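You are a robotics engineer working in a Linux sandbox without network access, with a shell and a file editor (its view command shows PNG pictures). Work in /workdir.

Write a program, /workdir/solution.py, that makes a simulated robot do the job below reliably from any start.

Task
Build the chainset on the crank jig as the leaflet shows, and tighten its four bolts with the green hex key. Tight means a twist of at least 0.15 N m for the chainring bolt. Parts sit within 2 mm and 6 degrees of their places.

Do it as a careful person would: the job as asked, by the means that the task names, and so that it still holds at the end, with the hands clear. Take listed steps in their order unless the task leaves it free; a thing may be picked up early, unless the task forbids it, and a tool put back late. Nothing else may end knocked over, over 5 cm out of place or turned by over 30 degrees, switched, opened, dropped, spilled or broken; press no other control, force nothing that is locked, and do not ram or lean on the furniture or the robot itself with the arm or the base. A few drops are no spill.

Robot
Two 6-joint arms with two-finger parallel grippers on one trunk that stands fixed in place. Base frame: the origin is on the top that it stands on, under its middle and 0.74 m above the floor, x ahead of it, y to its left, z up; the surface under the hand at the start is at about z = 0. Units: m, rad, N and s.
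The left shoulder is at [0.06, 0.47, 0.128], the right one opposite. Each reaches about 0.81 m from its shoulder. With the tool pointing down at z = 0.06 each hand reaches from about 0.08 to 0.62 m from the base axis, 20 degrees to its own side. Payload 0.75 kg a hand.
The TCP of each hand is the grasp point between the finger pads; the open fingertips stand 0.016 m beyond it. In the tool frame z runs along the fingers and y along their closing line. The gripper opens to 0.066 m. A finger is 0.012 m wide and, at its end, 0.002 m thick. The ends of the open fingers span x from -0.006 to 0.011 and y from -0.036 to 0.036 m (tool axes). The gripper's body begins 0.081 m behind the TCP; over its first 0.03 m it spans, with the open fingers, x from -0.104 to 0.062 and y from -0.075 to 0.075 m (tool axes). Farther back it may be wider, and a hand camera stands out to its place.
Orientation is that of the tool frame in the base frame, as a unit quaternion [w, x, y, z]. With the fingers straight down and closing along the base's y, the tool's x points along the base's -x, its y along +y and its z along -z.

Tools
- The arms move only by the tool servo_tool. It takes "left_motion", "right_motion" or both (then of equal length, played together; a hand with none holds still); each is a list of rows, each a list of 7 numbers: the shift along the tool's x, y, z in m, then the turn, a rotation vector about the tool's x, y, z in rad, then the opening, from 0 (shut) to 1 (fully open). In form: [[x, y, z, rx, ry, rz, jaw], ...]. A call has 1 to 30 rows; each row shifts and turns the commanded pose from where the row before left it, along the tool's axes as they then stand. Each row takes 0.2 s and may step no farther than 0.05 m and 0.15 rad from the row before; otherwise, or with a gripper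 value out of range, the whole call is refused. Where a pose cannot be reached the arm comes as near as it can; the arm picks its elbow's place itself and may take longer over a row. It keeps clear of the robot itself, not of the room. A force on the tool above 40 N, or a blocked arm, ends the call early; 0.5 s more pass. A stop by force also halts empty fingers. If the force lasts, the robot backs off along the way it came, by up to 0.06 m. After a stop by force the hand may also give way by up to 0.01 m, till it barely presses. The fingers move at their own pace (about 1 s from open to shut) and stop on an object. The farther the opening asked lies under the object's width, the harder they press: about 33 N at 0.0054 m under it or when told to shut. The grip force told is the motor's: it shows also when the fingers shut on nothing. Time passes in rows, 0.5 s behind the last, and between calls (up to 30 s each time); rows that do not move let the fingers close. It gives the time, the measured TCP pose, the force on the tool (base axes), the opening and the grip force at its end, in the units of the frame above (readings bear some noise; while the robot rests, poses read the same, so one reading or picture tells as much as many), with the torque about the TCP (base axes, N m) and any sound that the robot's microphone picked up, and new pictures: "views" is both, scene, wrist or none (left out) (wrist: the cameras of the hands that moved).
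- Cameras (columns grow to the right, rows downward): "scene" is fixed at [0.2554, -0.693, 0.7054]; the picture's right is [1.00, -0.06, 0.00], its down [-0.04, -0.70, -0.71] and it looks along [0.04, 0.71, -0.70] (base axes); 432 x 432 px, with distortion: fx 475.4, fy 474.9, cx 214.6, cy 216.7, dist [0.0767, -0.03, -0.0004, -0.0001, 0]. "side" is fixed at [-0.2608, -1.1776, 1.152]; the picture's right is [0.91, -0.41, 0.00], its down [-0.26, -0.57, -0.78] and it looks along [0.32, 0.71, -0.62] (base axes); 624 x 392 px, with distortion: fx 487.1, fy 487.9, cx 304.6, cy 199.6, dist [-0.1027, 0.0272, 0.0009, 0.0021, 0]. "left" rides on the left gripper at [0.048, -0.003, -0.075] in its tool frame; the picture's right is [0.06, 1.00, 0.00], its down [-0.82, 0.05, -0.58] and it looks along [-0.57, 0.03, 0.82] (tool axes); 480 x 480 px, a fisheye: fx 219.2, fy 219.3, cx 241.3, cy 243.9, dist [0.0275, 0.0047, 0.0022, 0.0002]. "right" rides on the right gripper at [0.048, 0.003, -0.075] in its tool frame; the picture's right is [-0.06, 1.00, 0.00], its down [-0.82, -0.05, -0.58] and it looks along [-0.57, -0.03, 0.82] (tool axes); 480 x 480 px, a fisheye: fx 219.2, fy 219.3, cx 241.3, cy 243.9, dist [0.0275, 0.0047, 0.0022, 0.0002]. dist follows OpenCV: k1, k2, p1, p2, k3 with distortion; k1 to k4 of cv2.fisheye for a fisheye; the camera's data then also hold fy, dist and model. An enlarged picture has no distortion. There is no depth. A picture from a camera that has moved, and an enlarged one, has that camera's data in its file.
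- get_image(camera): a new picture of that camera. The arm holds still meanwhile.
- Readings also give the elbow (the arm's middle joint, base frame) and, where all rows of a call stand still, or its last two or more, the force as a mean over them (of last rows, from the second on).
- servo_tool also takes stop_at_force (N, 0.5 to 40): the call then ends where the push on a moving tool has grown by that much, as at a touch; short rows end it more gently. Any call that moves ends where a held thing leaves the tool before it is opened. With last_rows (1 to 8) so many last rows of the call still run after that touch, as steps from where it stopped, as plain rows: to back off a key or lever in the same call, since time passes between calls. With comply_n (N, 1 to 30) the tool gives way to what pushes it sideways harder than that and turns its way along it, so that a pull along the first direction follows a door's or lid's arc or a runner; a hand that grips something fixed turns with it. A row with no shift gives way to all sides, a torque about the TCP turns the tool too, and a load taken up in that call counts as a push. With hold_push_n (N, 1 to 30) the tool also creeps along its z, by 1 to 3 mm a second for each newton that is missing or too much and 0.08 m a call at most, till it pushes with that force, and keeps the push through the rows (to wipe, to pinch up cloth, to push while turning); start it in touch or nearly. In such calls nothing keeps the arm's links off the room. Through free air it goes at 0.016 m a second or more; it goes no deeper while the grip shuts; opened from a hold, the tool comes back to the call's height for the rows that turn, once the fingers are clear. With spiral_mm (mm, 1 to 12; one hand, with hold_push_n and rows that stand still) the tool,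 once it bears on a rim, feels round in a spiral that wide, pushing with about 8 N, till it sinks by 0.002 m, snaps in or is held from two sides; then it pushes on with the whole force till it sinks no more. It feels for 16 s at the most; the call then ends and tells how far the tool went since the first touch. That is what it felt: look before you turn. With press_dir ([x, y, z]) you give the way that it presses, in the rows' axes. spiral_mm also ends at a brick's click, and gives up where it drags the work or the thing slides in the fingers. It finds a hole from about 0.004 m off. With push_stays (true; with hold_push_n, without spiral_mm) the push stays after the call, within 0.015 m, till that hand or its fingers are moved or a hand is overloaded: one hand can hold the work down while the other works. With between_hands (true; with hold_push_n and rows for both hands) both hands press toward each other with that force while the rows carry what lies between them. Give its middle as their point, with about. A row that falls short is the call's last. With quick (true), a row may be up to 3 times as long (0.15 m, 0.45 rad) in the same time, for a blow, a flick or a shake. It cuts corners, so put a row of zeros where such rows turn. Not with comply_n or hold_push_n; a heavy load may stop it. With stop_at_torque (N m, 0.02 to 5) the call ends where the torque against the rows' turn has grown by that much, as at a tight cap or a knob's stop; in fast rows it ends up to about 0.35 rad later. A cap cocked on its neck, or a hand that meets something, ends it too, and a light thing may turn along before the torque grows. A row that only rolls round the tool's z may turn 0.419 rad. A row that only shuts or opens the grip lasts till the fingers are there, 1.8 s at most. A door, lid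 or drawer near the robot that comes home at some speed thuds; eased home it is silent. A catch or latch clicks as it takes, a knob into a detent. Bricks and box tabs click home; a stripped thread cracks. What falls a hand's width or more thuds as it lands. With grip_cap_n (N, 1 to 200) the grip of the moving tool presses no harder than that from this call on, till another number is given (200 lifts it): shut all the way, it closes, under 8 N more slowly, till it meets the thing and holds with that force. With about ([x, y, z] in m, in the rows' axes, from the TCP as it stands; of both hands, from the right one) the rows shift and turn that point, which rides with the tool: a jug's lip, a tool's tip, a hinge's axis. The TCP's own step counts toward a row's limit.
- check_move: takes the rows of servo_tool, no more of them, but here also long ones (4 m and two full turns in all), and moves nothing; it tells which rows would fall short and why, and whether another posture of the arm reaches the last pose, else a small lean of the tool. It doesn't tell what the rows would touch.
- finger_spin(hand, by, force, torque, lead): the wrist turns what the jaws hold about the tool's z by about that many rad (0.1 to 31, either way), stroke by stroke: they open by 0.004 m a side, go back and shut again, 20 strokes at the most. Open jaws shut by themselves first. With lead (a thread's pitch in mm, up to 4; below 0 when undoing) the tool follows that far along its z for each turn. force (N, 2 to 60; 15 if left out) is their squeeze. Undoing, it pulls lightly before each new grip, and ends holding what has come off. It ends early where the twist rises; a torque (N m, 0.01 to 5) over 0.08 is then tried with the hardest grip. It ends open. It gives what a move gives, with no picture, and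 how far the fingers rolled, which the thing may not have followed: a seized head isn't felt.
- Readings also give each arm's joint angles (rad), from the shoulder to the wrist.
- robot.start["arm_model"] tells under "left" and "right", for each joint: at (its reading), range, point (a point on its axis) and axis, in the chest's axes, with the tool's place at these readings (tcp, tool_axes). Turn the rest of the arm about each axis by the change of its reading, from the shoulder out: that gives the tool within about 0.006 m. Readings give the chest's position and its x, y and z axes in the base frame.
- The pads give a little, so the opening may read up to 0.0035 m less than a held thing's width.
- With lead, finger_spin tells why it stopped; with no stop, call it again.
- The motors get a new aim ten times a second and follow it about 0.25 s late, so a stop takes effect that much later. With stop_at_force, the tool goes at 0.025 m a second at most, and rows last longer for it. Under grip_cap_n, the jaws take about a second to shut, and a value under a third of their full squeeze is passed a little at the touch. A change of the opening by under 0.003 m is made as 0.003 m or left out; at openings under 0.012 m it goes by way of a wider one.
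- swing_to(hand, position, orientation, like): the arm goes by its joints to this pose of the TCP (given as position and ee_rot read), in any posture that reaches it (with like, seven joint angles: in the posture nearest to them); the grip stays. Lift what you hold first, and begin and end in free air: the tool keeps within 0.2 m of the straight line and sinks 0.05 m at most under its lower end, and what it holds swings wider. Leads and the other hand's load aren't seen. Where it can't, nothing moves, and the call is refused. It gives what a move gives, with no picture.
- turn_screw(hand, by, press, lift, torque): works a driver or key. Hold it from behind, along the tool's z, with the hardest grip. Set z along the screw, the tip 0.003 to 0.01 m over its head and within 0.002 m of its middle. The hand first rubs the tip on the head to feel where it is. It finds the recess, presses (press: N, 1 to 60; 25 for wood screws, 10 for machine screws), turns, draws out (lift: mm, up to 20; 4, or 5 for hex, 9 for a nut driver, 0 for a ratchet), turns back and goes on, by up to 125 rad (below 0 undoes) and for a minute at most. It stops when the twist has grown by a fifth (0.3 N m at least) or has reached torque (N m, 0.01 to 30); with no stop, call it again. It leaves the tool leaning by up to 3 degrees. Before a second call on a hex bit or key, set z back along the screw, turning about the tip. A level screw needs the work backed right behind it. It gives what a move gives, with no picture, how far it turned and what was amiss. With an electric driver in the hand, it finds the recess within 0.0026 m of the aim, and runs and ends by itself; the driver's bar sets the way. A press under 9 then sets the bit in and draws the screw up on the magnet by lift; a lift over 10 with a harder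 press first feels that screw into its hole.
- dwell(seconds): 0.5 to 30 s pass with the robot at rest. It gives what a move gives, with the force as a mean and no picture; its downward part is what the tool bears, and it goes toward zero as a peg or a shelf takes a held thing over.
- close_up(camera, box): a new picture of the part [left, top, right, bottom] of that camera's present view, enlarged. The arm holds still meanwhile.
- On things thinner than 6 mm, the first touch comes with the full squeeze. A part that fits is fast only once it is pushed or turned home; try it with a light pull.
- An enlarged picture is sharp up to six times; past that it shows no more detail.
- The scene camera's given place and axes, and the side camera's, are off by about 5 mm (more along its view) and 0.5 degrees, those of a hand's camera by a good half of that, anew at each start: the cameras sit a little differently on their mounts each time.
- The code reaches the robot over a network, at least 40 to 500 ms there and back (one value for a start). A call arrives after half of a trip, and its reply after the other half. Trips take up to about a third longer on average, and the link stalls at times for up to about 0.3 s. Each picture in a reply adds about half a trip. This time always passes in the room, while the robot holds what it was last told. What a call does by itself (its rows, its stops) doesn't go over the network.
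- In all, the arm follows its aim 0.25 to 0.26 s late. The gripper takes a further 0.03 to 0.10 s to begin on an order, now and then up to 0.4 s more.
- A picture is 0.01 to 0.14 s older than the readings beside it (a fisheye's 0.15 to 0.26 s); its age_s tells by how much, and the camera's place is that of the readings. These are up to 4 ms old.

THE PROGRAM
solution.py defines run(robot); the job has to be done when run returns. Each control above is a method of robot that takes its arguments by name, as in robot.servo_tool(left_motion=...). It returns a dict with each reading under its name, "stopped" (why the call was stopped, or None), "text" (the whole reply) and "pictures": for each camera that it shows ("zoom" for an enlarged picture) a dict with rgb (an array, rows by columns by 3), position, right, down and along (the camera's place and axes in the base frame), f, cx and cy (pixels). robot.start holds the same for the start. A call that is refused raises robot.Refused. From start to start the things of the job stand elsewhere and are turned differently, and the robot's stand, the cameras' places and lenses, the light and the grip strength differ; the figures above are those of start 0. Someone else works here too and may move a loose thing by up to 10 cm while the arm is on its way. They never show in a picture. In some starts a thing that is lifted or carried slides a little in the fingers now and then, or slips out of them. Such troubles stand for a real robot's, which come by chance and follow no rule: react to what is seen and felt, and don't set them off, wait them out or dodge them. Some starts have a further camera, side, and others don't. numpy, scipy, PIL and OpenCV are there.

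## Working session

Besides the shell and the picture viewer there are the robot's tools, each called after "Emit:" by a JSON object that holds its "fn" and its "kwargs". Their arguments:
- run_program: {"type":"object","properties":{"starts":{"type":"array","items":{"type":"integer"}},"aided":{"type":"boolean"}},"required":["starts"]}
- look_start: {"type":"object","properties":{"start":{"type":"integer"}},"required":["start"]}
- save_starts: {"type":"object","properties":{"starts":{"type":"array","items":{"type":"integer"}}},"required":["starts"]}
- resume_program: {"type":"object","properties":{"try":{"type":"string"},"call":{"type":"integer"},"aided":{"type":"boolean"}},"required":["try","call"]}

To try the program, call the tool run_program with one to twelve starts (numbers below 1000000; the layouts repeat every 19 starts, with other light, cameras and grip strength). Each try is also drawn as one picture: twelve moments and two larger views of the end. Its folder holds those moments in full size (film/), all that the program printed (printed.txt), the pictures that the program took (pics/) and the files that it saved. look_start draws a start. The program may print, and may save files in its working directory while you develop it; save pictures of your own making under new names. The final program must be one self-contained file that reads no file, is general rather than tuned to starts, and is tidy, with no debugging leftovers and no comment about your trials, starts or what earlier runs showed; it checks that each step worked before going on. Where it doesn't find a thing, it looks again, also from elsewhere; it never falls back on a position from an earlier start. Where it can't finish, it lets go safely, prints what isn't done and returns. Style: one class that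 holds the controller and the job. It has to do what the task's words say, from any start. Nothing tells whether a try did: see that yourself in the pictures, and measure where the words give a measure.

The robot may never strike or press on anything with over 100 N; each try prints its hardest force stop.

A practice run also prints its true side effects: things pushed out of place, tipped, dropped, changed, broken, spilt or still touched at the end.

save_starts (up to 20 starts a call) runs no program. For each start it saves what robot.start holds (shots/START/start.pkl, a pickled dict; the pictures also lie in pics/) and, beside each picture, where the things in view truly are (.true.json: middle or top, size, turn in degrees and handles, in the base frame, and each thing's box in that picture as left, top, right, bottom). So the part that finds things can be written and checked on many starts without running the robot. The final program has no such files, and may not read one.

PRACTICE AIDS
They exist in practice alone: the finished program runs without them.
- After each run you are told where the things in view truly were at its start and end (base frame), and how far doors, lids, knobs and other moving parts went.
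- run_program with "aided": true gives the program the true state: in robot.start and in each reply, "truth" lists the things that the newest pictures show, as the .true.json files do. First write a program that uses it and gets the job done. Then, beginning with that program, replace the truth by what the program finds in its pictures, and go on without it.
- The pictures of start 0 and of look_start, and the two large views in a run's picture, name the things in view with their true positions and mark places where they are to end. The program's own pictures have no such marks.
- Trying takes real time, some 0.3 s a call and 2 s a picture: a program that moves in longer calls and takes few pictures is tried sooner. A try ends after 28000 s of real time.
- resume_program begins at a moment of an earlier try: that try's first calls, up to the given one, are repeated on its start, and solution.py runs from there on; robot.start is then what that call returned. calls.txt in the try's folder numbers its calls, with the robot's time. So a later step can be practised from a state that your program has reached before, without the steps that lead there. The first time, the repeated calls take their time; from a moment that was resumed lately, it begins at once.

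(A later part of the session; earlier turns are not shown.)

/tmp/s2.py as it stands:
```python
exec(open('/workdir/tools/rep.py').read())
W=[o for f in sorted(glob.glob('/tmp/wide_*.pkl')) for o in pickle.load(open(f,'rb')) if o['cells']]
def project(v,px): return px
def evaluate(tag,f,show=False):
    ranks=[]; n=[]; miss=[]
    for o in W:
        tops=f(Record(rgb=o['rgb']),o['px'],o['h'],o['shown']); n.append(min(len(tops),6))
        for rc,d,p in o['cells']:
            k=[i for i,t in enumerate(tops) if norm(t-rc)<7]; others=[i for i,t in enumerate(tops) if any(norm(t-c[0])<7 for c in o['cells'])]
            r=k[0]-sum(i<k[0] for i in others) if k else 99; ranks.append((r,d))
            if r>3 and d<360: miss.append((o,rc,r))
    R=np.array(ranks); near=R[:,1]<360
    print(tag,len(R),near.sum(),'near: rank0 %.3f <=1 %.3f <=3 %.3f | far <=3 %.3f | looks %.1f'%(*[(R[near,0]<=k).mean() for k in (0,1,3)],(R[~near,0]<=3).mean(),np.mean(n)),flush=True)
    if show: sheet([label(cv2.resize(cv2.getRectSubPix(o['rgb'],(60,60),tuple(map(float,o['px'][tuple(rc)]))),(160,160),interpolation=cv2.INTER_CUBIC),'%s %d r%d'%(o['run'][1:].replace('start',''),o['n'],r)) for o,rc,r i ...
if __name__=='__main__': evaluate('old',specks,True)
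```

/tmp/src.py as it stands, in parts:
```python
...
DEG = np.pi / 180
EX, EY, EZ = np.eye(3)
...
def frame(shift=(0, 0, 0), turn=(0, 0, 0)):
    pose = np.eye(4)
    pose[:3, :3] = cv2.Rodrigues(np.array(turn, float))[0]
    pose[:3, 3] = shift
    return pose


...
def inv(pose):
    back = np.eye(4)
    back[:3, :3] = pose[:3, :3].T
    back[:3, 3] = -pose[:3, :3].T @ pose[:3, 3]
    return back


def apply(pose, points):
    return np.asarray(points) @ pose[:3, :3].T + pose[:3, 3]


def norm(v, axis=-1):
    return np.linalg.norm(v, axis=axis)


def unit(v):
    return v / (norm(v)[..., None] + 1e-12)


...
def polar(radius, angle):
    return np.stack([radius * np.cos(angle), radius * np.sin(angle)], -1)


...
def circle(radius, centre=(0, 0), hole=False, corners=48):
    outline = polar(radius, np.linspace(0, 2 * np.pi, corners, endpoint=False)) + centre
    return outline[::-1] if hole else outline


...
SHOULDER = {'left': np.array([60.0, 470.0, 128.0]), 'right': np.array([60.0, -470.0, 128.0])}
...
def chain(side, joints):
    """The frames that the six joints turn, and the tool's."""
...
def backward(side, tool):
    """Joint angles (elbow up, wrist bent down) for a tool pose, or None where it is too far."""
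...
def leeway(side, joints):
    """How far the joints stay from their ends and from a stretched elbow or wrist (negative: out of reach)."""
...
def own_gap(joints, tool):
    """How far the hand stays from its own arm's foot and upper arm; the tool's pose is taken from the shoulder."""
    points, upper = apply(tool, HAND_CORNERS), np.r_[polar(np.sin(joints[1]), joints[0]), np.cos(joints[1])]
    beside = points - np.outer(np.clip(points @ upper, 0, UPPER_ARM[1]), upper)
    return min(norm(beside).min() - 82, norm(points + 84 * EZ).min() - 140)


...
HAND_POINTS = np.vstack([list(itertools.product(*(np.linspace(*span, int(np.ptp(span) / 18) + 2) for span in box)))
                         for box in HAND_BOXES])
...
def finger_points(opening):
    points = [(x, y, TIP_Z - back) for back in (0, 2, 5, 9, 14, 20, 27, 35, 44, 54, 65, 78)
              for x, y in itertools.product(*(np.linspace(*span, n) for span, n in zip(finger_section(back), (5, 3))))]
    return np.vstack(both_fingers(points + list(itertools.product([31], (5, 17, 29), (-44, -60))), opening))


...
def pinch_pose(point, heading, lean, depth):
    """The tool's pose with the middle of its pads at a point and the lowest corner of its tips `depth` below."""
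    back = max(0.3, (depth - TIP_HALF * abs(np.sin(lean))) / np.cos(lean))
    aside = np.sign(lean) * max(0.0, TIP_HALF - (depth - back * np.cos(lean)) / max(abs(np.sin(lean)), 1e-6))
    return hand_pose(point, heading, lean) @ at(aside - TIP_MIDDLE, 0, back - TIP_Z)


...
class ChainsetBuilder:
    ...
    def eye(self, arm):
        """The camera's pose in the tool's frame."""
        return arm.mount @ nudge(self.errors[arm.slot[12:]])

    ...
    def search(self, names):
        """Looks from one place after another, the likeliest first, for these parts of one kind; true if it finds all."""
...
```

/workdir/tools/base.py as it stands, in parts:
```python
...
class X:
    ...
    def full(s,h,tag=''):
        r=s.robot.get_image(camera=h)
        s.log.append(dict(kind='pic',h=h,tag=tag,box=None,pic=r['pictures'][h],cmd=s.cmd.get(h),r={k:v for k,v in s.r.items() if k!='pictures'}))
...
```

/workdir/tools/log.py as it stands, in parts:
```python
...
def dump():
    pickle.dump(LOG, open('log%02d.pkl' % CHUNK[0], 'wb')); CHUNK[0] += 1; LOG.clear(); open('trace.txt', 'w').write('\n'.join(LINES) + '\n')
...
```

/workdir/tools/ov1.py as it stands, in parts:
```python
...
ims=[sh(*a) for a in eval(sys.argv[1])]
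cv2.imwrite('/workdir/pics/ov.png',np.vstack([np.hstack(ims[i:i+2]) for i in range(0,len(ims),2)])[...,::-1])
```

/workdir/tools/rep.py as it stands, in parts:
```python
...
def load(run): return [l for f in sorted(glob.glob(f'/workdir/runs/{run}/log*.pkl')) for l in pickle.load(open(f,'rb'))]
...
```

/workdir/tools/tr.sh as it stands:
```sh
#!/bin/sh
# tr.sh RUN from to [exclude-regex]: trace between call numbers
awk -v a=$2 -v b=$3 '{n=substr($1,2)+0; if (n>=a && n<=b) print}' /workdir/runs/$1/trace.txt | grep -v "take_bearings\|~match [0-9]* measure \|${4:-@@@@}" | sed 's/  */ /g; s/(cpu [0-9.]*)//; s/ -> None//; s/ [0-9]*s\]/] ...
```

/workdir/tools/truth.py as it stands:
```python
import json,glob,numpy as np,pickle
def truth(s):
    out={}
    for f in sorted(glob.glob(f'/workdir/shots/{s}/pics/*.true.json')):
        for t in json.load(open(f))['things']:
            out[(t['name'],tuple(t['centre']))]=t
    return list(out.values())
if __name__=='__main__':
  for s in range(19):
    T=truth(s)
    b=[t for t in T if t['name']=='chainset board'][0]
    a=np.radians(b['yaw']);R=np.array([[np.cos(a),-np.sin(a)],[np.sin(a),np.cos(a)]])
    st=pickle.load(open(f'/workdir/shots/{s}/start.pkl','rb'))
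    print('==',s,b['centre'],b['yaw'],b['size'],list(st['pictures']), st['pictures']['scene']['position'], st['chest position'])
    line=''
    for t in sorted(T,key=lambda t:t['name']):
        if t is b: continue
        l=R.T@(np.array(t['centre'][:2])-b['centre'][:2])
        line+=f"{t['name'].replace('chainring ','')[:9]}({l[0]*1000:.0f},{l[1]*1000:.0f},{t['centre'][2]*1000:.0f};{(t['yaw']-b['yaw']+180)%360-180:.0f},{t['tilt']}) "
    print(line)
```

```bash
cd /workdir && cat exp.py | head -70; python3 - <<'EOF'
import pickle,collections,re
D=[]
for s in (14,10,4,3):
    d=pickle.load(open(f'runs/030_start{s}/probe3.pkl','rb')); D+=d; print(s,len(d))
c=collections.Counter(re.sub(r'[\d.]+','#',str(x[5]))[:200] for x in D)
for k,v in c.most_common(12): print(v,k)
print(D[:3])
EOF
```

```text
def body(robot):
    c = ChainsetBuilder(robot); c.swing_aside(); out = []
    arm = c.arms['right']; rng = np.random.default_rng(int(abs(robot.start['left_position'][0]) * 1e5))
    for heading in range(-165, 180, 30):
        pre = hand_pose(np.r_[SHOULDER['right'][:2] + polar(330, 0.7), 200], 0.7 + np.clip(wrap(heading * DEG), -2.6, 2.6))
        q = backward('right', pre); c.steer(arm, list(np.linspace(arm.joints, q, 30)))
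        for k in range(16):
            az, h, lean, z = rng.uniform(0.5, 1.2), heading + rng.uniform(-15, 15), rng.uniform(-50, 55), 6.5 + 190 * rng.uniform() ** 2
            pose = lambda r: pinch_pose(np.r_[SHOULDER['right'][:2] + polar(r, az), z], az + h * DEG, lean * DEG, 5)
            row = lambda a, b: (six_of(inv(a) @ b) * np.repeat([0.001, 1], 3)).tolist() + [0.4]
            lo, hi, why = 50, 306, ''
            for _ in range(7):
                r = (lo + hi) / 2
                t = robot.robot.check_move(right_motion=[row(arm.command, pose(330)), row(pose(330), pose(r))])['text']
                if 'every row' in t: hi = r
                else: lo = r; why = t
            out.append((az, h, lean, z, hi, why))
    pickle.dump(out, open('probe3.pkl', 'wb'))
14 192
10 192
4 192
3 192
150 right hand would fall short: row # (row #: the arm would meet the robot's body; short by # m and # rad; no clear posture reaches the last pose from here; it does with the tool turned by [-#, #, -#] ra
137 right hand would fall short: row # (row #: the arm would meet the robot's body; short by # m and # rad; no clear posture reaches the last pose from here; it does with the tool turned by [-#, #, #] rad
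124 right hand would fall short: row # (row #: the arm would meet the robot's body; short by # m and # rad; no clear posture reaches the last pose from here; it does with the tool turned by [-#, -#, #] ra
112 right hand would fall short: row # (row #: the arm would meet the robot's body; short by # m and # rad; no clear posture reaches the last pose from here; it does with the tool turned by [-#, -#, -#] r
79 
35 right hand would fall short: row # (row #: the arm would meet the robot's body; short by # m and # rad; no clear posture reaches the last pose from here; it does with the tool turned by [#, #, -#] rad
34 right hand would fall short: row # (row #: the arm would meet the robot's body; short by # m and # rad; no clear posture reaches the last pose from here; it does with the tool turned by [#, #, #] rad 
26 right hand would fall short: row # (row #: the arm would meet the robot's body; short by # m and # rad; another posture of the arm reaches the last pose)
17 right hand would fall short: row # (row #: the arm would meet the robot's body; short by # m and # rad; no clear posture reaches the last pose from here)
12 right hand would fall short: row #, # (row #: joint # at its end (# is at the shoulder); short by # m and # rad; no clear posture reaches the last pose from here; it does with the tool turned by [#, #
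12 right hand would fall short: row # (row #: the arm would meet the robot's body; short by # m and # rad; no clear posture reaches the last pose from here; it does with the tool turned by [#, -#, #] rad
8 right hand would fall short: row # (row #: the arm would meet the robot's body; short by # m and # rad; no clear posture reaches the last pose from here; it does with the tool turned by [#, -#, -#] ra
[(0.672877497629947, -152.8153254253216, 50.93192919787067, 59.956183703191634, 254.0, "right hand would fall short: row 2 (row 2: the arm would meet the robot's body; short by 0.005 m and 0.0 rad; no clear posture reaches the last pose from here; it does with the tool turned by [0.07, 0.157, 0.209] rad about the base axes)"), (0.5330643497003337, -152.93513499326383, -0.3394075966283978, 167.1140164007687, 52.0, ''), (1.0615319019672915, -168.22914209594137, 20.14565299212137, 71.83439070851391, 166.0, "right hand would fall short: row 2 (row 2: the arm would meet the robot's body; short by 0.005 m and 0.0 rad; no clear posture reaches the last pose from here; it does with the tool turned by [0.07, 0.227, 0.087] rad about the base axes)")]
```

```bash
cd /workdir && export OMP_NUM_THREADS=1 && (python3 /tmp/s2.py > /tmp/s2.out 2>&1 &) ; cat tools/sim.py | head -12; cat > /tmp/p3.py <<'EOF'
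exec(open('/workdir/tools/sim.py').read())
import pickle
D=[x for s in (14,10,4,3) for x in pickle.load(open(f'/workdir/runs/030_start{s}/probe3.pkl','rb'))]
def pose(x,r): az,h,lean,z=x[:4]; return pinch_pose(np.r_[SHOULDER['right'][:2] + polar(r, az), z], az + h * DEG, lean * DEG, 5)
S=inv(frame(SHOULDER['right']))
Bd=[x for x in D if 'would meet' in x[5] and 'row 2 (row 2' in x[5] and x[4]<304 and backward('right',pose(x,x[4]-1)) is not None]
if __name__=='__main__':
  g=np.array([own_gap(backward('right',pose(x,x[4]-1)),S@pose(x,x[4]-1)) for x in Bd])
  print(len(Bd),np.percentile(g,[0,1,5,25,50,75,90,95,99,100]).round(1))
  for k in np.argsort(-g)[:40]:
    x=Bd[k]; q=backward('right',pose(x,x[4]-1)); print('h %5.0f lean %4.0f z %4.0f r %4.0f gap %5.1f'%(*x[1:5],g[k]),q.round(2))
EOF
python3 /tmp/p3.py
```

```text
# offline controller for planning checks
import sys,pickle,time,glob
sys.path.insert(0,'/workdir/tools')
from truth import truth
open('/tmp/src.py','w').write(_s:=''.join(open(f).read() for f in sorted(glob.glob('/workdir/src/[a-y]_*.py')))); exec(compile(_s,'/tmp/src.py','exec'))
np.set_printoptions(precision=2,suppress=True,linewidth=200)
def offline(s):
    c=ChainsetBuilder(Record(start=pickle.load(open(f'/workdir/shots/{s}/start.pkl','rb'))))
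    b=[t for t in truth(s) if t['name']=='chainset board'][0]; c.base=inv(at(b['centre'][0]*1e3,b['centre'][1]*1e3,0,b['yaw']*DEG))
    c.tb=np.array([apply(c.base,np.array(t['centre'])*1e3) for t in truth(s) if 'bolt' in t['name']])
    return c
def stacked(c):
643 [-28.1 -21.  -16.2  -7.3  -1.6   4.3   9.1  13.4  22.4  29.4]
h    -3 lean   49 z   77 r  116 gap  29.4 [0.98 0.02 2.34 0.02 1.64 0.02]
h    -8 lean   50 z   79 r  116 gap  28.3 [1.11 0.02 2.33 0.04 1.65 0.04]
h   -10 lean   50 z   89 r  110 gap  25.9 [ 0.42 -0.01  2.34  0.06  1.69  0.05]
h   -19 lean   38 z   63 r  130 gap  24.4 [ 0.58 -0.07  2.39  0.1   1.49  0.12]
h     3 lean   50 z   62 r  114 gap  23.3 [ 1.1   0.07  2.35 -0.01  1.59 -0.01]
h   -13 lean   55 z   43 r  122 gap  23.1 [0.63 0.21 2.31 0.07 1.57 0.05]
h  -156 lean  -37 z   83 r  126 gap  22.6 [ 0.91 -0.19  2.39 -0.12  1.56  2.97]
h    28 lean   40 z   66 r  132 gap  22.1 [ 0.81 -0.06  2.38 -0.15  1.51 -0.18]
h   -40 lean   37 z   71 r  140 gap  21.8 [ 0.48 -0.11  2.39  0.21  1.49  0.27]
h    33 lean   53 z   80 r  124 gap  21.4 [ 1.13  0.06  2.32 -0.19  1.67 -0.16]
h   -28 lean   34 z   86 r  122 gap  19.8 [ 0.29 -0.23  2.42  0.14  1.53  0.2 ]
h   171 lean  -21 z   83 r  122 gap  19.7 [ 0.82 -0.43  2.5   0.04  1.44 -3.05]
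h  -169 lean  -41 z   56 r  124 gap  19.5 [ 0.68 -0.04  2.4  -0.06  1.5   3.07]
h    23 lean   51 z   71 r  118 gap  19.1 [ 1.41  0.06  2.34 -0.13  1.63 -0.11]
h    52 lean   20 z   81 r  148 gap  17.9 [ 0.9  -0.38  2.48 -0.2   1.34 -0.53]
h     5 lean   39 z   41 r  120 gap  17.5 [ 0.55 -0.02  2.43 -0.03  1.4  -0.03]
h    25 lean  -36 z  136 r  128 gap  17.2 [-0.45 -1.13  2.7   0.62  1.65 -1.68]
h    45 lean   54 z   30 r  142 gap  16.0 [ 0.94  0.24  2.33 -0.28  1.49 -0.19]
h    49 lean  -19 z   34 r  190 gap  15.9 [ 0.23 -0.46  2.71  0.43  0.81 -1.47]
h  -123 lean  -31 z   86 r  144 gap  15.7 [ 0.99 -0.3   2.44 -0.29  1.47  2.67]
h   -49 lean  -14 z   24 r  188 gap  15.7 [ 0.77 -0.41  2.7  -0.31  0.76  1.29]
h   132 lean  -46 z   60 r  144 gap  15.4 [ 0.25  0.01  2.37  0.29  1.52 -2.86]
h    27 lean  -10 z    7 r  174 gap  15.4 [ 0.42 -0.42  2.77  0.15  0.66 -0.68]
h    36 lean  -45 z  157 r  134 gap  15.3 [-0.35 -0.94  2.66  0.7   1.8  -2.03]
h   -27 lean   28 z   60 r  132 gap  15.3 [ 0.38 -0.22  2.47  0.12  1.37  0.21]
h  -159 lean   31 z   34 r  270 gap  15.0 [ 0.79 -0.32  2.7   0.82  0.42  1.82]
h     3 lean   27 z   66 r  114 gap  15.0 [ 0.64 -0.29  2.5  -0.01  1.4  -0.02]
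h   -34 lean   45 z   25 r  136 gap  14.9 [0.44 0.14 2.38 0.2  1.4  0.16]
h   -68 lean   51 z   80 r  150 gap  14.3 [ 0.15 -0.01  2.39  0.42  1.58  0.37]
h   137 lean   16 z   29 r  190 gap  14.3 [ 0.96 -0.46  2.73 -0.35  0.76 -1.87]
h   -33 lean  -28 z   42 r  192 gap  14.1 [ 1.3  -0.59  2.8  -0.62  0.77  1.46]
h  -131 lean  -26 z   77 r  144 gap  13.9 [ 0.89 -0.32  2.47 -0.23  1.4   2.7 ]
h  -149 lean  -32 z   86 r  120 gap  13.5 [ 1.11 -0.29  2.44 -0.15  1.54  2.91]
h  -131 lean   23 z   49 r  188 gap  13.0 [ 0.22 -0.52  2.71  0.49  0.91  1.53]
h   -35 lean  -44 z  146 r  138 gap  13.0 [ 1.86 -0.95  2.68 -0.7   1.72  1.97]
h  -160 lean   24 z    7 r  264 gap  13.0 [ 0.96 -0.21  2.68  0.61  0.37  2.08]
h   118 lean  -21 z   91 r  144 gap  12.6 [ 0.15 -0.46  2.49  0.25  1.39 -2.49]
h   -32 lean   29 z   43 r  138 gap  12.4 [ 0.4  -0.14  2.47  0.16  1.3   0.24]
h   -31 lean   29 z   42 r  138 gap  12.3 [ 0.65 -0.14  2.48  0.15  1.3   0.23]
h  -164 lean   19 z    7 r  258 gap  12.2 [ 0.95 -0.22  2.65  0.33  0.41  2.47]
```

```bash
cd /workdir && export OMP_NUM_THREADS=1 && cat /tmp/s2.out; cat > /tmp/p4.py <<'EOF'
__name__='x'
exec(open('/tmp/p3.py').read())
from scipy.optimize import least_squares
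T=np.array([S@pose(x,x[4]-1) for x in Bd]); Q=np.array([backward('right',pose(x,x[4]-1)) for x in Bd])
# free samples: must have gap>=0
Fr=[(x,r) for x in D for r in np.arange(x[4]+12,300,25) if backward('right',pose(x,r)) is not None and x[4]<300][::2]+[(x,r) for x in D if not x[5] for r in np.arange(52,200,12) if backward('right',pose(x,r)) is not None]
Fr=[(x,r) for x,r in Fr if leeway('right',backward('right',pose(x,r)))>0]
TF=np.array([S@pose(x,r) for x,r in Fr]); QF=np.array([backward('right',pose(x,r)) for x,r in Fr])
def gap(p,T,Q,soft=0,which=False):
    z0,z1,Rf,sl,Ru=p[:5]; H=p[5:].reshape(-1,4); H=np.vstack([H,H*(1,-1,1,1)])
    P=np.einsum('nij,kj->nki',T[:,:3,:3],H[:,:3])+T[:,None,:3,3]
    U=np.c_[polar(np.sin(Q[:,1]+sl/100),Q[:,0]),np.cos(Q[:,1]+sl/100)]
    a=norm(P-np.clip(np.einsum('nki,ni->nk',P,U),0,300)[...,None]*U[:,None])-Ru-H[:,3]
    b=norm(P-np.clip(P[...,2:],z0,z1)*EZ)-Rf-H[:,3]
    G=np.c_[a,b]
    if which: return G.argmin(1)
    m=G.min(1)
    return m if not soft else m-soft*np.log(np.exp(-(G-m[:,None])/soft).sum(1))
rng=np.random.default_rng(int(sys.argv[1])); best=None
t=time.time()
while time.time()-t<200:
    H=np.array([(0,45,-92,20),(-70,0,-120,20),(30,0,-100,20),(0,25,-36,15),(0,0,-170,25),(0,10,0,5),(45,0,-75,15)],float)+rng.normal(0,8,(7,4))
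    p=np.r_[-128,-70,105,5,60,H.ravel()]+np.r_[rng.normal(0,8,5),np.zeros(28)]; p0=p.copy()
    for soft in (4,1.5,0):
        r=least_squares(lambda p:np.r_[gap(p,T,Q,soft),np.minimum(gap(p,TF,QF,soft),0)*.5,.03*(p-p0)],p,loss='soft_l1',f_scale=2,max_nfev=25); p=r.x
    if best is None or r.cost<best[0]:
        best=(r.cost,p); print(r.cost,np.percentile(gap(p,T,Q),[0,1,5,25,50,75,95,99,100]),flush=True)
p=best[1]; print(p[:5]); print(p[5:].reshape(-1,4)); print(np.bincount(gap(p,T,Q,which=True),minlength=28).reshape(4,7)); pickle.dump(p,open('/tmp/p4_%s.pkl'%sys.argv[1],'wb'))
EOF
python3 /tmp/p4.py 0 > /tmp/p4a.out & python3 /tmp/p4.py 1 > /tmp/p4b.out; wait; tail -14 /tmp/p4a.out /tmp/p4b.out 2>/dev/null || (tail -n 14 /tmp/p4a.out; tail -n 14 /tmp/p4b.out); cat /tmp/s2.out
```

```text
5153.790736763801 [-25.99 -16.35 -12.08  -4.37   0.22   3.92  11.42  16.62  23.81]
4942.107045152681 [-30.83 -16.35 -11.84  -3.76   0.05   3.73  11.41  16.78  23.73]
[ -98.95 -101.01  110.7    59.06   24.1 ]
[[ -18.38   47.2   -63.24   29.93]
 [-136.03   38.25 -117.51  -15.27]
 [  68.8    10.36 -121.52    6.96]
 [  22.21   55.09  -48.23   16.11]
 [  -8.35    4.94 -171.58   21.54]
 [   3.24   40.78   -8.29   15.68]
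 [  11.74  -70.3  -111.02   18.65]]
[[ 11   7   2   6   0  10   7]
 [ 18  10   1  10   0   3   7]
 [ 52  24   4  45   0 146   5]
 [ 58  18   4  62   0 126   7]]
5195.72332559276 [-27.28 -14.42 -10.89  -3.64   0.02   5.1   11.44  18.46  21.49]
5186.061348711766 [-28.14 -15.94 -11.57  -4.14   0.11   4.82  10.34  15.19  19.56]
[-97.25 -97.39  95.97  58.27  11.08]
[[  -2.82   33.04  -84.72   66.44]
 [-136.27  -38.46 -119.47   -2.38]
 [  90.55   12.19 -107.62   -5.37]
 [   2.63   40.5   -20.13   36.3 ]
 [   2.25   -9.28 -163.34   20.28]
 [  46.25   37.72  103.93  -67.36]
 [  32.4     1.56  -96.58   10.65]]
[[ 22  12   0  13   0   0   0]
 [ 29   8   1  10   0   0   0]
 [ 78  18   1 169   0   9   0]
 [ 87  21   4 151   0  10   0]]
old 165 141 near: rank0 0.957 <=1 0.965 <=3 0.965 | far <=3 1.000 | looks 5.8
```

```bash
cd /workdir && export OMP_NUM_THREADS=1 && cat > /tmp/p5.py <<'EOF'
exec(open('/tmp/p4.py').read().split('rng=')[0])
p=pickle.load(open('/tmp/p4_0.pkl','rb')); g=gap(p,T,Q); w=gap(p,T,Q,which=True)
H=p[5:].reshape(-1,4); H=np.vstack([H,H*(1,-1,1,1)])
P=np.array([apply(t,H[k%14,:3]) for t,k in zip(T,w)])
im=np.full((800,1200,3),255,np.uint8)
def plot(k,x,y,c,t):
    ox,oy=(k%3)*400,(k//3)*400
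    for a,b,cc in zip(x,y,c):
        col=(0,0,255) if cc>5 else (255,0,0) if cc<-5 else (0,160,0)
        cv2.circle(im,(int(ox+20+360*(a-x.min())/np.ptp(x)),int(oy+380-350*(b-y.min())/np.ptp(y))),2,col,-1)
    cv2.putText(im,'%s x %.0f..%.0f y %.0f..%.0f'%(t,x.min(),x.max(),y.min(),y.max()),(ox+5,oy+15),0,.45,(0,0,0),1)
f=w>=14
plot(0,P[f,0],P[f,1],g[f],'foot xy'); plot(1,norm(P[f,:2]),P[f,2],g[f],'foot rz'); plot(2,np.arctan2(P[f,1],P[f,0])/DEG,g[f],g[f],'foot az')
A=np.array([x[:5] for x in Bd])
plot(3,A[:,1],A[:,2],g,'h lean'); plot(4,A[:,3],g,g,'z'); plot(5,Q[:,5]/DEG,Q[:,4]/DEG,g,'j5 j4')
cv2.imwrite('/workdir/pics/ov.png',im)
EOF
python3 /tmp/p5.py
```

```text
(no output)
```

View /workdir/pics/ov.png

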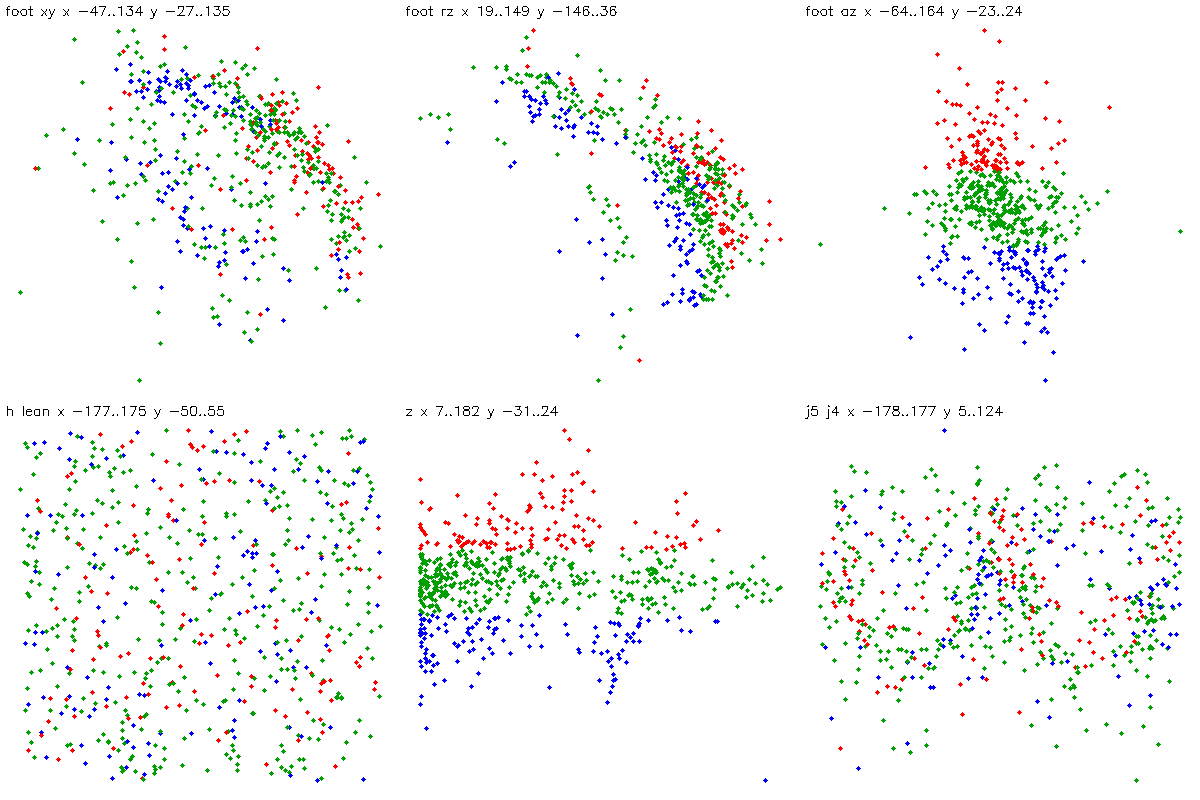

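```bash
cd /workdir && export OMP_NUM_THREADS=1 && cat > /tmp/p6.py <<'EOF'
exec(open('/tmp/p4.py').read().split('def gap')[0])
def sdf(P,hi):
    d=P-hi; return norm(np.maximum(d,0))+np.minimum(d.max(-1),0)
for opening in (26,46,66):
  for nm,H in (('all',np.vstack([HAND_POINTS,finger_points(opening)])),):
    H=H[::3]
    P=np.einsum('nij,kj->nki',T[:,:3,:3],H)+T[:,None,:3,3]
    def gap(p,which=False):
        U=np.c_[polar(np.sin(Q[:,1]+p[4]/100),Q[:,0]),np.cos(Q[:,1]+p[4]/100)]
        a=norm(P-np.clip(np.einsum('nki,ni->nk',P,U),0,300)[...,None]*U[:,None]).min(1)-p[5]
        b=sdf(P,p[:3]).min(1)-p[3]
        return a<b if which else np.minimum(a,b)
    r=least_squares(gap,[80,80,-45,15,0,60],loss='soft_l1',f_scale=2); g=gap(r.x); w=gap(r.x,True)
    print(opening,nm,r.x,r.cost,w.sum(),np.percentile(g,[0,1,5,25,50,75,95,99,100]))
EOF
python3 /tmp/p6.py
```

```text
26 all [139.61 140.93  16.06 -44.28  82.41  18.97] 7168.187222260984 122 [-31.72 -20.02 -14.61  -6.05  -0.08   5.83  16.42  20.54  28.2 ]
46 all [ 241.33  238.27  113.86 -146.73   71.5    29.28] 5894.134399507834 155 [-24.46 -19.82 -11.51  -4.58   0.01   5.28  13.45  18.44  23.48]
66 all [ 56.13  51.78 -71.36  45.61  71.95  26.17] 5167.5207149876815 140 [-23.7  -20.24 -11.31  -4.42  -0.15   4.62  10.58  15.36  18.83]
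```

```bash
cd /workdir && export OMP_NUM_THREADS=1 && cat > /tmp/p7.py <<'EOF'
exec(open('/tmp/p4.py').read().split('def gap')[0])
def frames(Q): 
    L=np.array([[S@f for f in chain('right',q)[:2]] for q in Q]); return L[:,0],L[:,1]
L1,L2=frames(Q)
REL=[T,np.linalg.inv(L1)@T,np.linalg.inv(L2)@T]
def prep(M):
    R=M[:,:3,:3]; n=len(M); B=R.transpose(0,2,1); A=np.tile(np.eye(3),(n,1,1))
    ax=np.concatenate([A,B,unit(np.cross(A[:,:,None],B[:,None]).reshape(n,9,3))],1)
    return ax,ax@R,np.einsum('nai,ni->na',ax,M[:,:3,3])
PR=[prep(M) for M in REL]
def sat(k,a,b):
    ax,bx,t=PR[k]; return (np.abs(t+bx@b[:3]-ax@a[:3])-np.abs(ax)@a[3:]-np.abs(bx)@b[3:]).max(1)
def box(x0,x1,y,z0,z1): return np.array([(x0+x1)/2,0,(z0+z1)/2,(x1-x0)/2,y,(z1-z0)/2])
def gapb(p,which=False):
    body=[box(-150,p[0],p[1],-130,p[2]),box(-p[3],p[3],p[4],-50,p[5]),box(-30,p[6],p[7],p[8],330)]
    hand=[box(*h) for h in p[9:].reshape(-1,5)]
    G=np.array([sat(k,a,b) for k,a in enumerate(body) for b in hand]).T
    return G.argmin(1) if which else G.min(1)
def gaps(p,which=False,soft=0):
    B=p[:32].reshape(8,4); H=p[32:].reshape(-1,4); H=np.vstack([H,H*(1,-1,1,1)]); G=[]
    PP=[np.einsum('nij,kj->nki',M[:,:3,:3],H[:,:3])+M[:,None,:3,3] for M in REL]
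    for b,k in zip(B,(0,0,0,1,2,2,2,2)): G.append(norm(PP[k]-b[:3])-b[3]-H[:,3])
    G=np.hstack(G); m=G.min(1)
    return G.argmin(1) if which else m if not soft else m-soft*np.log(np.exp(-(G-m[:,None])/soft).sum(1))
if len(sys.argv)>1:
  rng=np.random.default_rng(1); t=time.time(); best=None
  while time.time()-t<120:
    if sys.argv[1]=='b':
        p0=np.r_[100,100,-45,40,50,30,70,35,-20, -15,25,50,-80,20, -30,30,80,-110,-70, -110,65,30,-140,-70, -35,35,35,-230,-100]+rng.normal(0,6,29); f=gapb
        r=least_squares(lambda p:np.r_[f(p),.03*(p-p0)],p0,loss='soft_l1',f_scale=2,max_nfev=40)
    else:
        p0=np.r_[40,40,-90,60,0,0,-90,80,40,-40,-90,60, 0,0,-10,50, 20,0,50,50,20,0,110,50,20,0,170,50,20,0,230,50, 0,45,-92,25,-70,0,-120,25,30,0,-100,25,0,35,-46,20,0,0,-170,35,0,40,-5,15]+rng.normal(0,6,56); f=gaps; p=p0
        for soft in (3,0): r=least_squares(lambda p:np.r_[f(p,soft=soft),.03*(p-p0)],p,loss='soft_l1',f_scale=2,max_nfev=20); p=r.x
    if best is None or r.cost<best[0]: best=(r.cost,r.x); print(r.cost,np.percentile(f(r.x),[0,1,5,25,50,75,95,99,100]),flush=True)
  p=best[1]; pickle.dump(p,open('/tmp/p7_%s.pkl'%sys.argv[1],'wb'))
  if sys.argv[1]=='b': print(p[:9],p[9:].reshape(-1,5),np.bincount(f(p,True),minlength=12).reshape(3,4),sep='\n')
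  else: print(p.reshape(-1,4),np.bincount(f(p,True),minlength=96).reshape(8,2,6).sum(1),sep='\n')
EOF
python3 /tmp/p7.py b > /tmp/p4a.out & python3 /tmp/p7.py s > /tmp/p4b.out; wait; tail -n 10 /tmp/p4a.out; tail -n 24 /tmp/p4b.out
```

```text
4159.390584141827 [-24.73 -15.46  -9.37  -3.18   0.03   3.69  10.62  14.78  19.42]
4154.892063674713 [-28.05 -17.72  -9.23  -3.4    0.01   3.58  10.12  14.46  17.86]
[ 72.1   74.43 -47.86  -9.58  66.78  18.84 149.29 -14.05  49.21]
[[ -16.93   22.83   50.09 -164.28   23.51]
 [ -45.96   43.2    55.09 -204.63 -179.46]
 [-118.     37.57   25.73 -167.79  -89.4 ]
 [ -29.75   29.95   33.83 -233.55 -102.56]]
[[196   0  11   0]
 [  1   0   0   0]
 [ 75 223  29 108]]
2591.495310474248 [-23.91 -11.01  -6.92  -2.54   0.01   2.46   6.92  10.19  12.05]
2553.3933618419715 [-21.17 -10.49  -6.81  -2.42  -0.03   2.45   6.5   10.17  11.85]
[[  51.46   41.36  -72.51   53.77]
 [  -4.84   52.99  -67.46   55.03]
 [  -1.16   -5.39  -94.27  102.66]
 [   4.58  -32.86  -15.6    40.95]
 [   6.51    1.04   72.41   64.17]
 [   2.95    5.59  106.61   43.39]
 [  25.19   -4.32  175.42   50.73]
 [  19.16    0.34  228.78   53.69]
 [  -1.25   40.93  -80.79   35.64]
 [ -99.48   16.85 -113.44   11.49]
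 [  60.15    7.22  -93.61    3.42]
 [   1.08   38.58  -34.33   22.43]
 [  -3.37   -4.14 -163.42   43.33]
 [   2.02   31.86    2.38   10.18]]
[[ 74  23   7 177   1 120]
 [ 16  11   1  27   0  28]
 [  0  10   3   0   0  45]
 [  1   4   0   8   0  16]
 [ 32   4   0  33   0   2]
 [  0   0   0   0   0   0]
 [  0   0   0   0   0   0]
 [  0   0   0   0   0   0]]
```

```bash
cd /workdir && export OMP_NUM_THREADS=1 && cat > /tmp/p8.py <<'EOF'
exec(open('/tmp/p7.py').read())
import re,collections
g=gaps(pickle.load(open('/tmp/p7_s.pkl','rb')))
sb=np.array([list(map(float,re.search(r'short by ([\d.]+) m and ([\d.]+)',x[5]).groups())) for x in Bd])
for k,n in collections.Counter(map(tuple,sb)).most_common(14): m=(sb==k).all(1); print(k,n,g[m].mean().round(1),g[m].std().round(1))
st=np.array([D.index(x)//192 for x in Bd]); print([(g[st==k].mean().round(1),g[st==k].std().round(1)) for k in range(4)])
EOF
python3 /tmp/p8.py; tools/tr.sh 029_start14 0 9999 | tail -n 40 | cut -c1-220
```

```text
(np.float64(0.004), np.float64(0.0)) 358 -0.1 4.0
(np.float64(0.005), np.float64(0.0)) 131 -0.6 4.1
(np.float64(0.003), np.float64(0.0)) 93 1.5 4.1
(np.float64(0.006), np.float64(0.0)) 58 -1.5 4.1
(np.float64(0.011), np.float64(0.0)) 1 0.9 0.0
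(np.float64(0.011), np.float64(0.017)) 1 -1.9 0.0
(np.float64(0.035), np.float64(0.0)) 1 -9.9 0.0
[(np.float64(0.6), np.float64(4.3)), (np.float64(0.2), np.float64(4.0)), (np.float64(-0.2), np.float64(3.9)), (np.float64(-1.0), np.float64(4.2))]
[464] jaw left 22 -> 21.90 F 0.00
[465] twist -5.50 torque 0.01 roll -2.80 <-61.4 -101.6 91.8 y1 t179.6>
[466] measure left pic466 bolt2 <-61.9 -101.9 65.4 y-130 t0.0> (0.10 0.10 3 0.01 0.01 0.01) -> (<-61.6 -101.8 64.3 y-130 t1.1> 0.55) 
[466] check_height left bolt2 -> (2.14 1.01) 
[466] settle left True 0 [ 0.43 0.27 -0.23]
[467] jaw left 10 -> 12.10 F 11.80
[468] sink left 1 [0.59 0.12 0.85] F (-1.30 2.70 1.70)
[469] twist 5.50 torque 0.02 roll 2.69 <-62.0 -101.6 90.5 y46 t179.9>
[470] jaw left 22 -> 22.00 F 0.00
[471] twist -5.50 torque 0.00 roll -2.80 <-61.6 -101.3 89.2 y1 t179.6>
[472] measure left pic472 bolt2 <-61.9 -101.9 64.3 y-130 t0.0> (0.10 0.10 3 0.01 0.01 0.01) -> (<-61.6 -101.8 63.2 y-130 t0.7> 0.55) 
[472] check_height left bolt2 -> (1.03 1.11) 
[473] =start_bolt True
[473] CHECKPOINT 15 starting bolt3
[473] >start_bolt bolt3
[473] plan bolt3 ((<-8.1 -101.9 69.0 y0 t0.0> 0) ..36) 4 
[473] plan bolt3 ((<-8.1 -101.9 69.0 y0 t0.0> 0) ..864) -> pick(right bolt3 cost 6.54 w18 gap5.0 tool<381.8 -204.2 16.8 y-20 t150.0>) 
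[473] >take bolt3 pick(right bolt3 cost 6.54 w18 gap5.0 tool<381.8 -204.2 16.8 y-20 t150.0>)
[475] travel left <-376.2 39.8 219.3 y-92 t179.9> 
[476] MISHAP the right arm did not finish a move in travel
[476] >recover
[479] >start_bolt bolt3
[479] plan bolt3 ((<-8.1 -101.9 69.0 y0 t0.0> 0) ..36) 4 
[479] plan bolt3 ((<-8.1 -101.9 69.0 y0 t0.0> 0) ..864) -> pick(right bolt3 cost 7.54 w18 gap5.0 tool<381.8 -204.2 16.8 y-20 t150.0>) 
[479] >take bolt3 pick(right bolt3 cost 7.54 w18 gap5.0 tool<381.8 -204.2 16.8 y-20 t150.0>)
[480] MISHAP the right arm did not finish a move in travel
[480] >recover
[483] >start_bolt bolt3
[483] plan bolt3 ((<-8.1 -101.9 69.0 y0 t0.0> 0) ..36) 4 
[483] plan bolt3 ((<-8.1 -101.9 69.0 y0 t0.0> 0) ..864) -> pick(right bolt3 cost 8.54 w18 gap5.0 tool<381.8 -204.2 16.8 y-20 t150.0>) 
[483] >take bolt3 pick(right bolt3 cost 8.54 w18 gap5.0 tool<381.8 -204.2 16.8 y-20 t150.0>)
[484] MISHAP the right arm did not finish a move in travel
[484] >recover
[487] >start_bolt bolt3
[487] plan bolt3 ((<-8.1 -101.9 69.0 y0 t0.0> 0) ..36) 4 
[487] plan bolt3 ((<-8.1 -101.9 69.0 y0 t0.0> 0) ..864) -> pick(right bolt3 cost 9.54 w18 gap5.0 tool<381.8 -204.2 16.8 y-20 t150.0>) 
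[487] >take bolt3 pick(right bolt3 cost 9.54 w18 gap5.0 tool<381.8 -204.2 16.8 y-20 t150.0>)
[488] MISHAP the right arm did not finish a move in travel
[488] CHECKPOINT 16 starting bolt1
[489] travel right <412.4 -21.0 239.8 y-92 t179.9> 
```

```bash
cd /workdir && export OMP_NUM_THREADS=1 && cat > /tmp/p9.py <<'EOF'
exec(open('/tmp/p4.py').read().split('def gap')[0])
def gap(p,T,Q,soft=0,which=False):
    a,z,R,z2,R2,Ru=p[:6]; H=p[6:].reshape(-1,4); H=np.vstack([H,H*(1,-1,1,1)])
    P=np.einsum('nij,kj->nki',T[:,:3,:3],H[:,:3])+T[:,None,:3,3]
    U=np.c_[polar(np.sin(Q[:,1]),Q[:,0]),np.cos(Q[:,1])]
    G=np.c_[norm(P-np.clip(np.einsum('nki,ni->nk',P,U),0,300)[...,None]*U[:,None])-Ru-H[:,3],
      norm(np.dstack([np.abs(P[...,:2]),P[...,2]])-(a,a,z))-R-H[:,3], norm(P-z2*EZ)-R2-H[:,3]]
    m=G.min(1)
    return G.argmin(1) if which else m if not soft else m-soft*np.log(np.exp(-(G-m[:,None])/soft).sum(1))
rng=np.random.default_rng(int(sys.argv[1])); best=None; t=time.time()
while time.time()-t<60:
    p0=np.r_[48,-70,56,-94,102,60, 0,41,-81,35,-99,15,-113,12,60,5,-93,4,0,38,-34,22,0,0,-163,43,2,32,2,10.]; p=p0+rng.normal(0,5,30)
    for soft in (3,0):
        r=least_squares(lambda p:np.r_[gap(p,T,Q,soft),.15*(p-p0)],p,loss='soft_l1',f_scale=4,max_nfev=25); p=r.x
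    if best is None or r.cost<best[0]: best=(r.cost,p)
p=best[1].round(); print(best[0],np.percentile(gap(p,T,Q),[0,1,5,25,50,75,95,99,100])); print(p[:6]); print(p[6:].reshape(-1,4)); print(np.bincount(gap(p,T,Q,which=True),minlength=36).reshape(3,2,6).sum(1))
EOF
python3 /tmp/p9.py 0 > /tmp/p4a.out & python3 /tmp/p9.py 1 > /tmp/p4b.out; wait; cat /tmp/p4a.out /tmp/p4b.out
```

```text
6837.64846060693 [-23.01 -14.86  -9.43  -3.45   0.15   3.84  12.18  16.84  20.18]
[ 43. -71.  54. -98. 104.  45.]
[[  -1.   39.  -79.   41.]
 [-115.   28. -120.   -4.]
 [  76.   12.  -94.  -12.]
 [   1.   38.  -33.   25.]
 [   0.   -0. -163.   43.]
 [   2.   32.   -3.   15.]]
[[ 28  16   6  36   0  41]
 [121  20   6 138   0 134]
 [  6  13   2  12   0  64]]
6836.276427978249 [-22.48 -14.5   -8.97  -3.22   0.36   3.96  11.55  16.39  20.18]
[ 43. -71.  54. -98. 105.  46.]
[[  -1.   39.  -79.   41.]
 [-116.   29. -120.   -5.]
 [  75.   12.  -94.  -12.]
 [   1.   38.  -33.   25.]
 [  -3.   -2. -163.   46.]
 [   2.   32.   -4.   14.]]
[[ 31  16   6  43   0  39]
 [120  20   6 148   1 112]
 [  7  12   2  15   0  65]]
```

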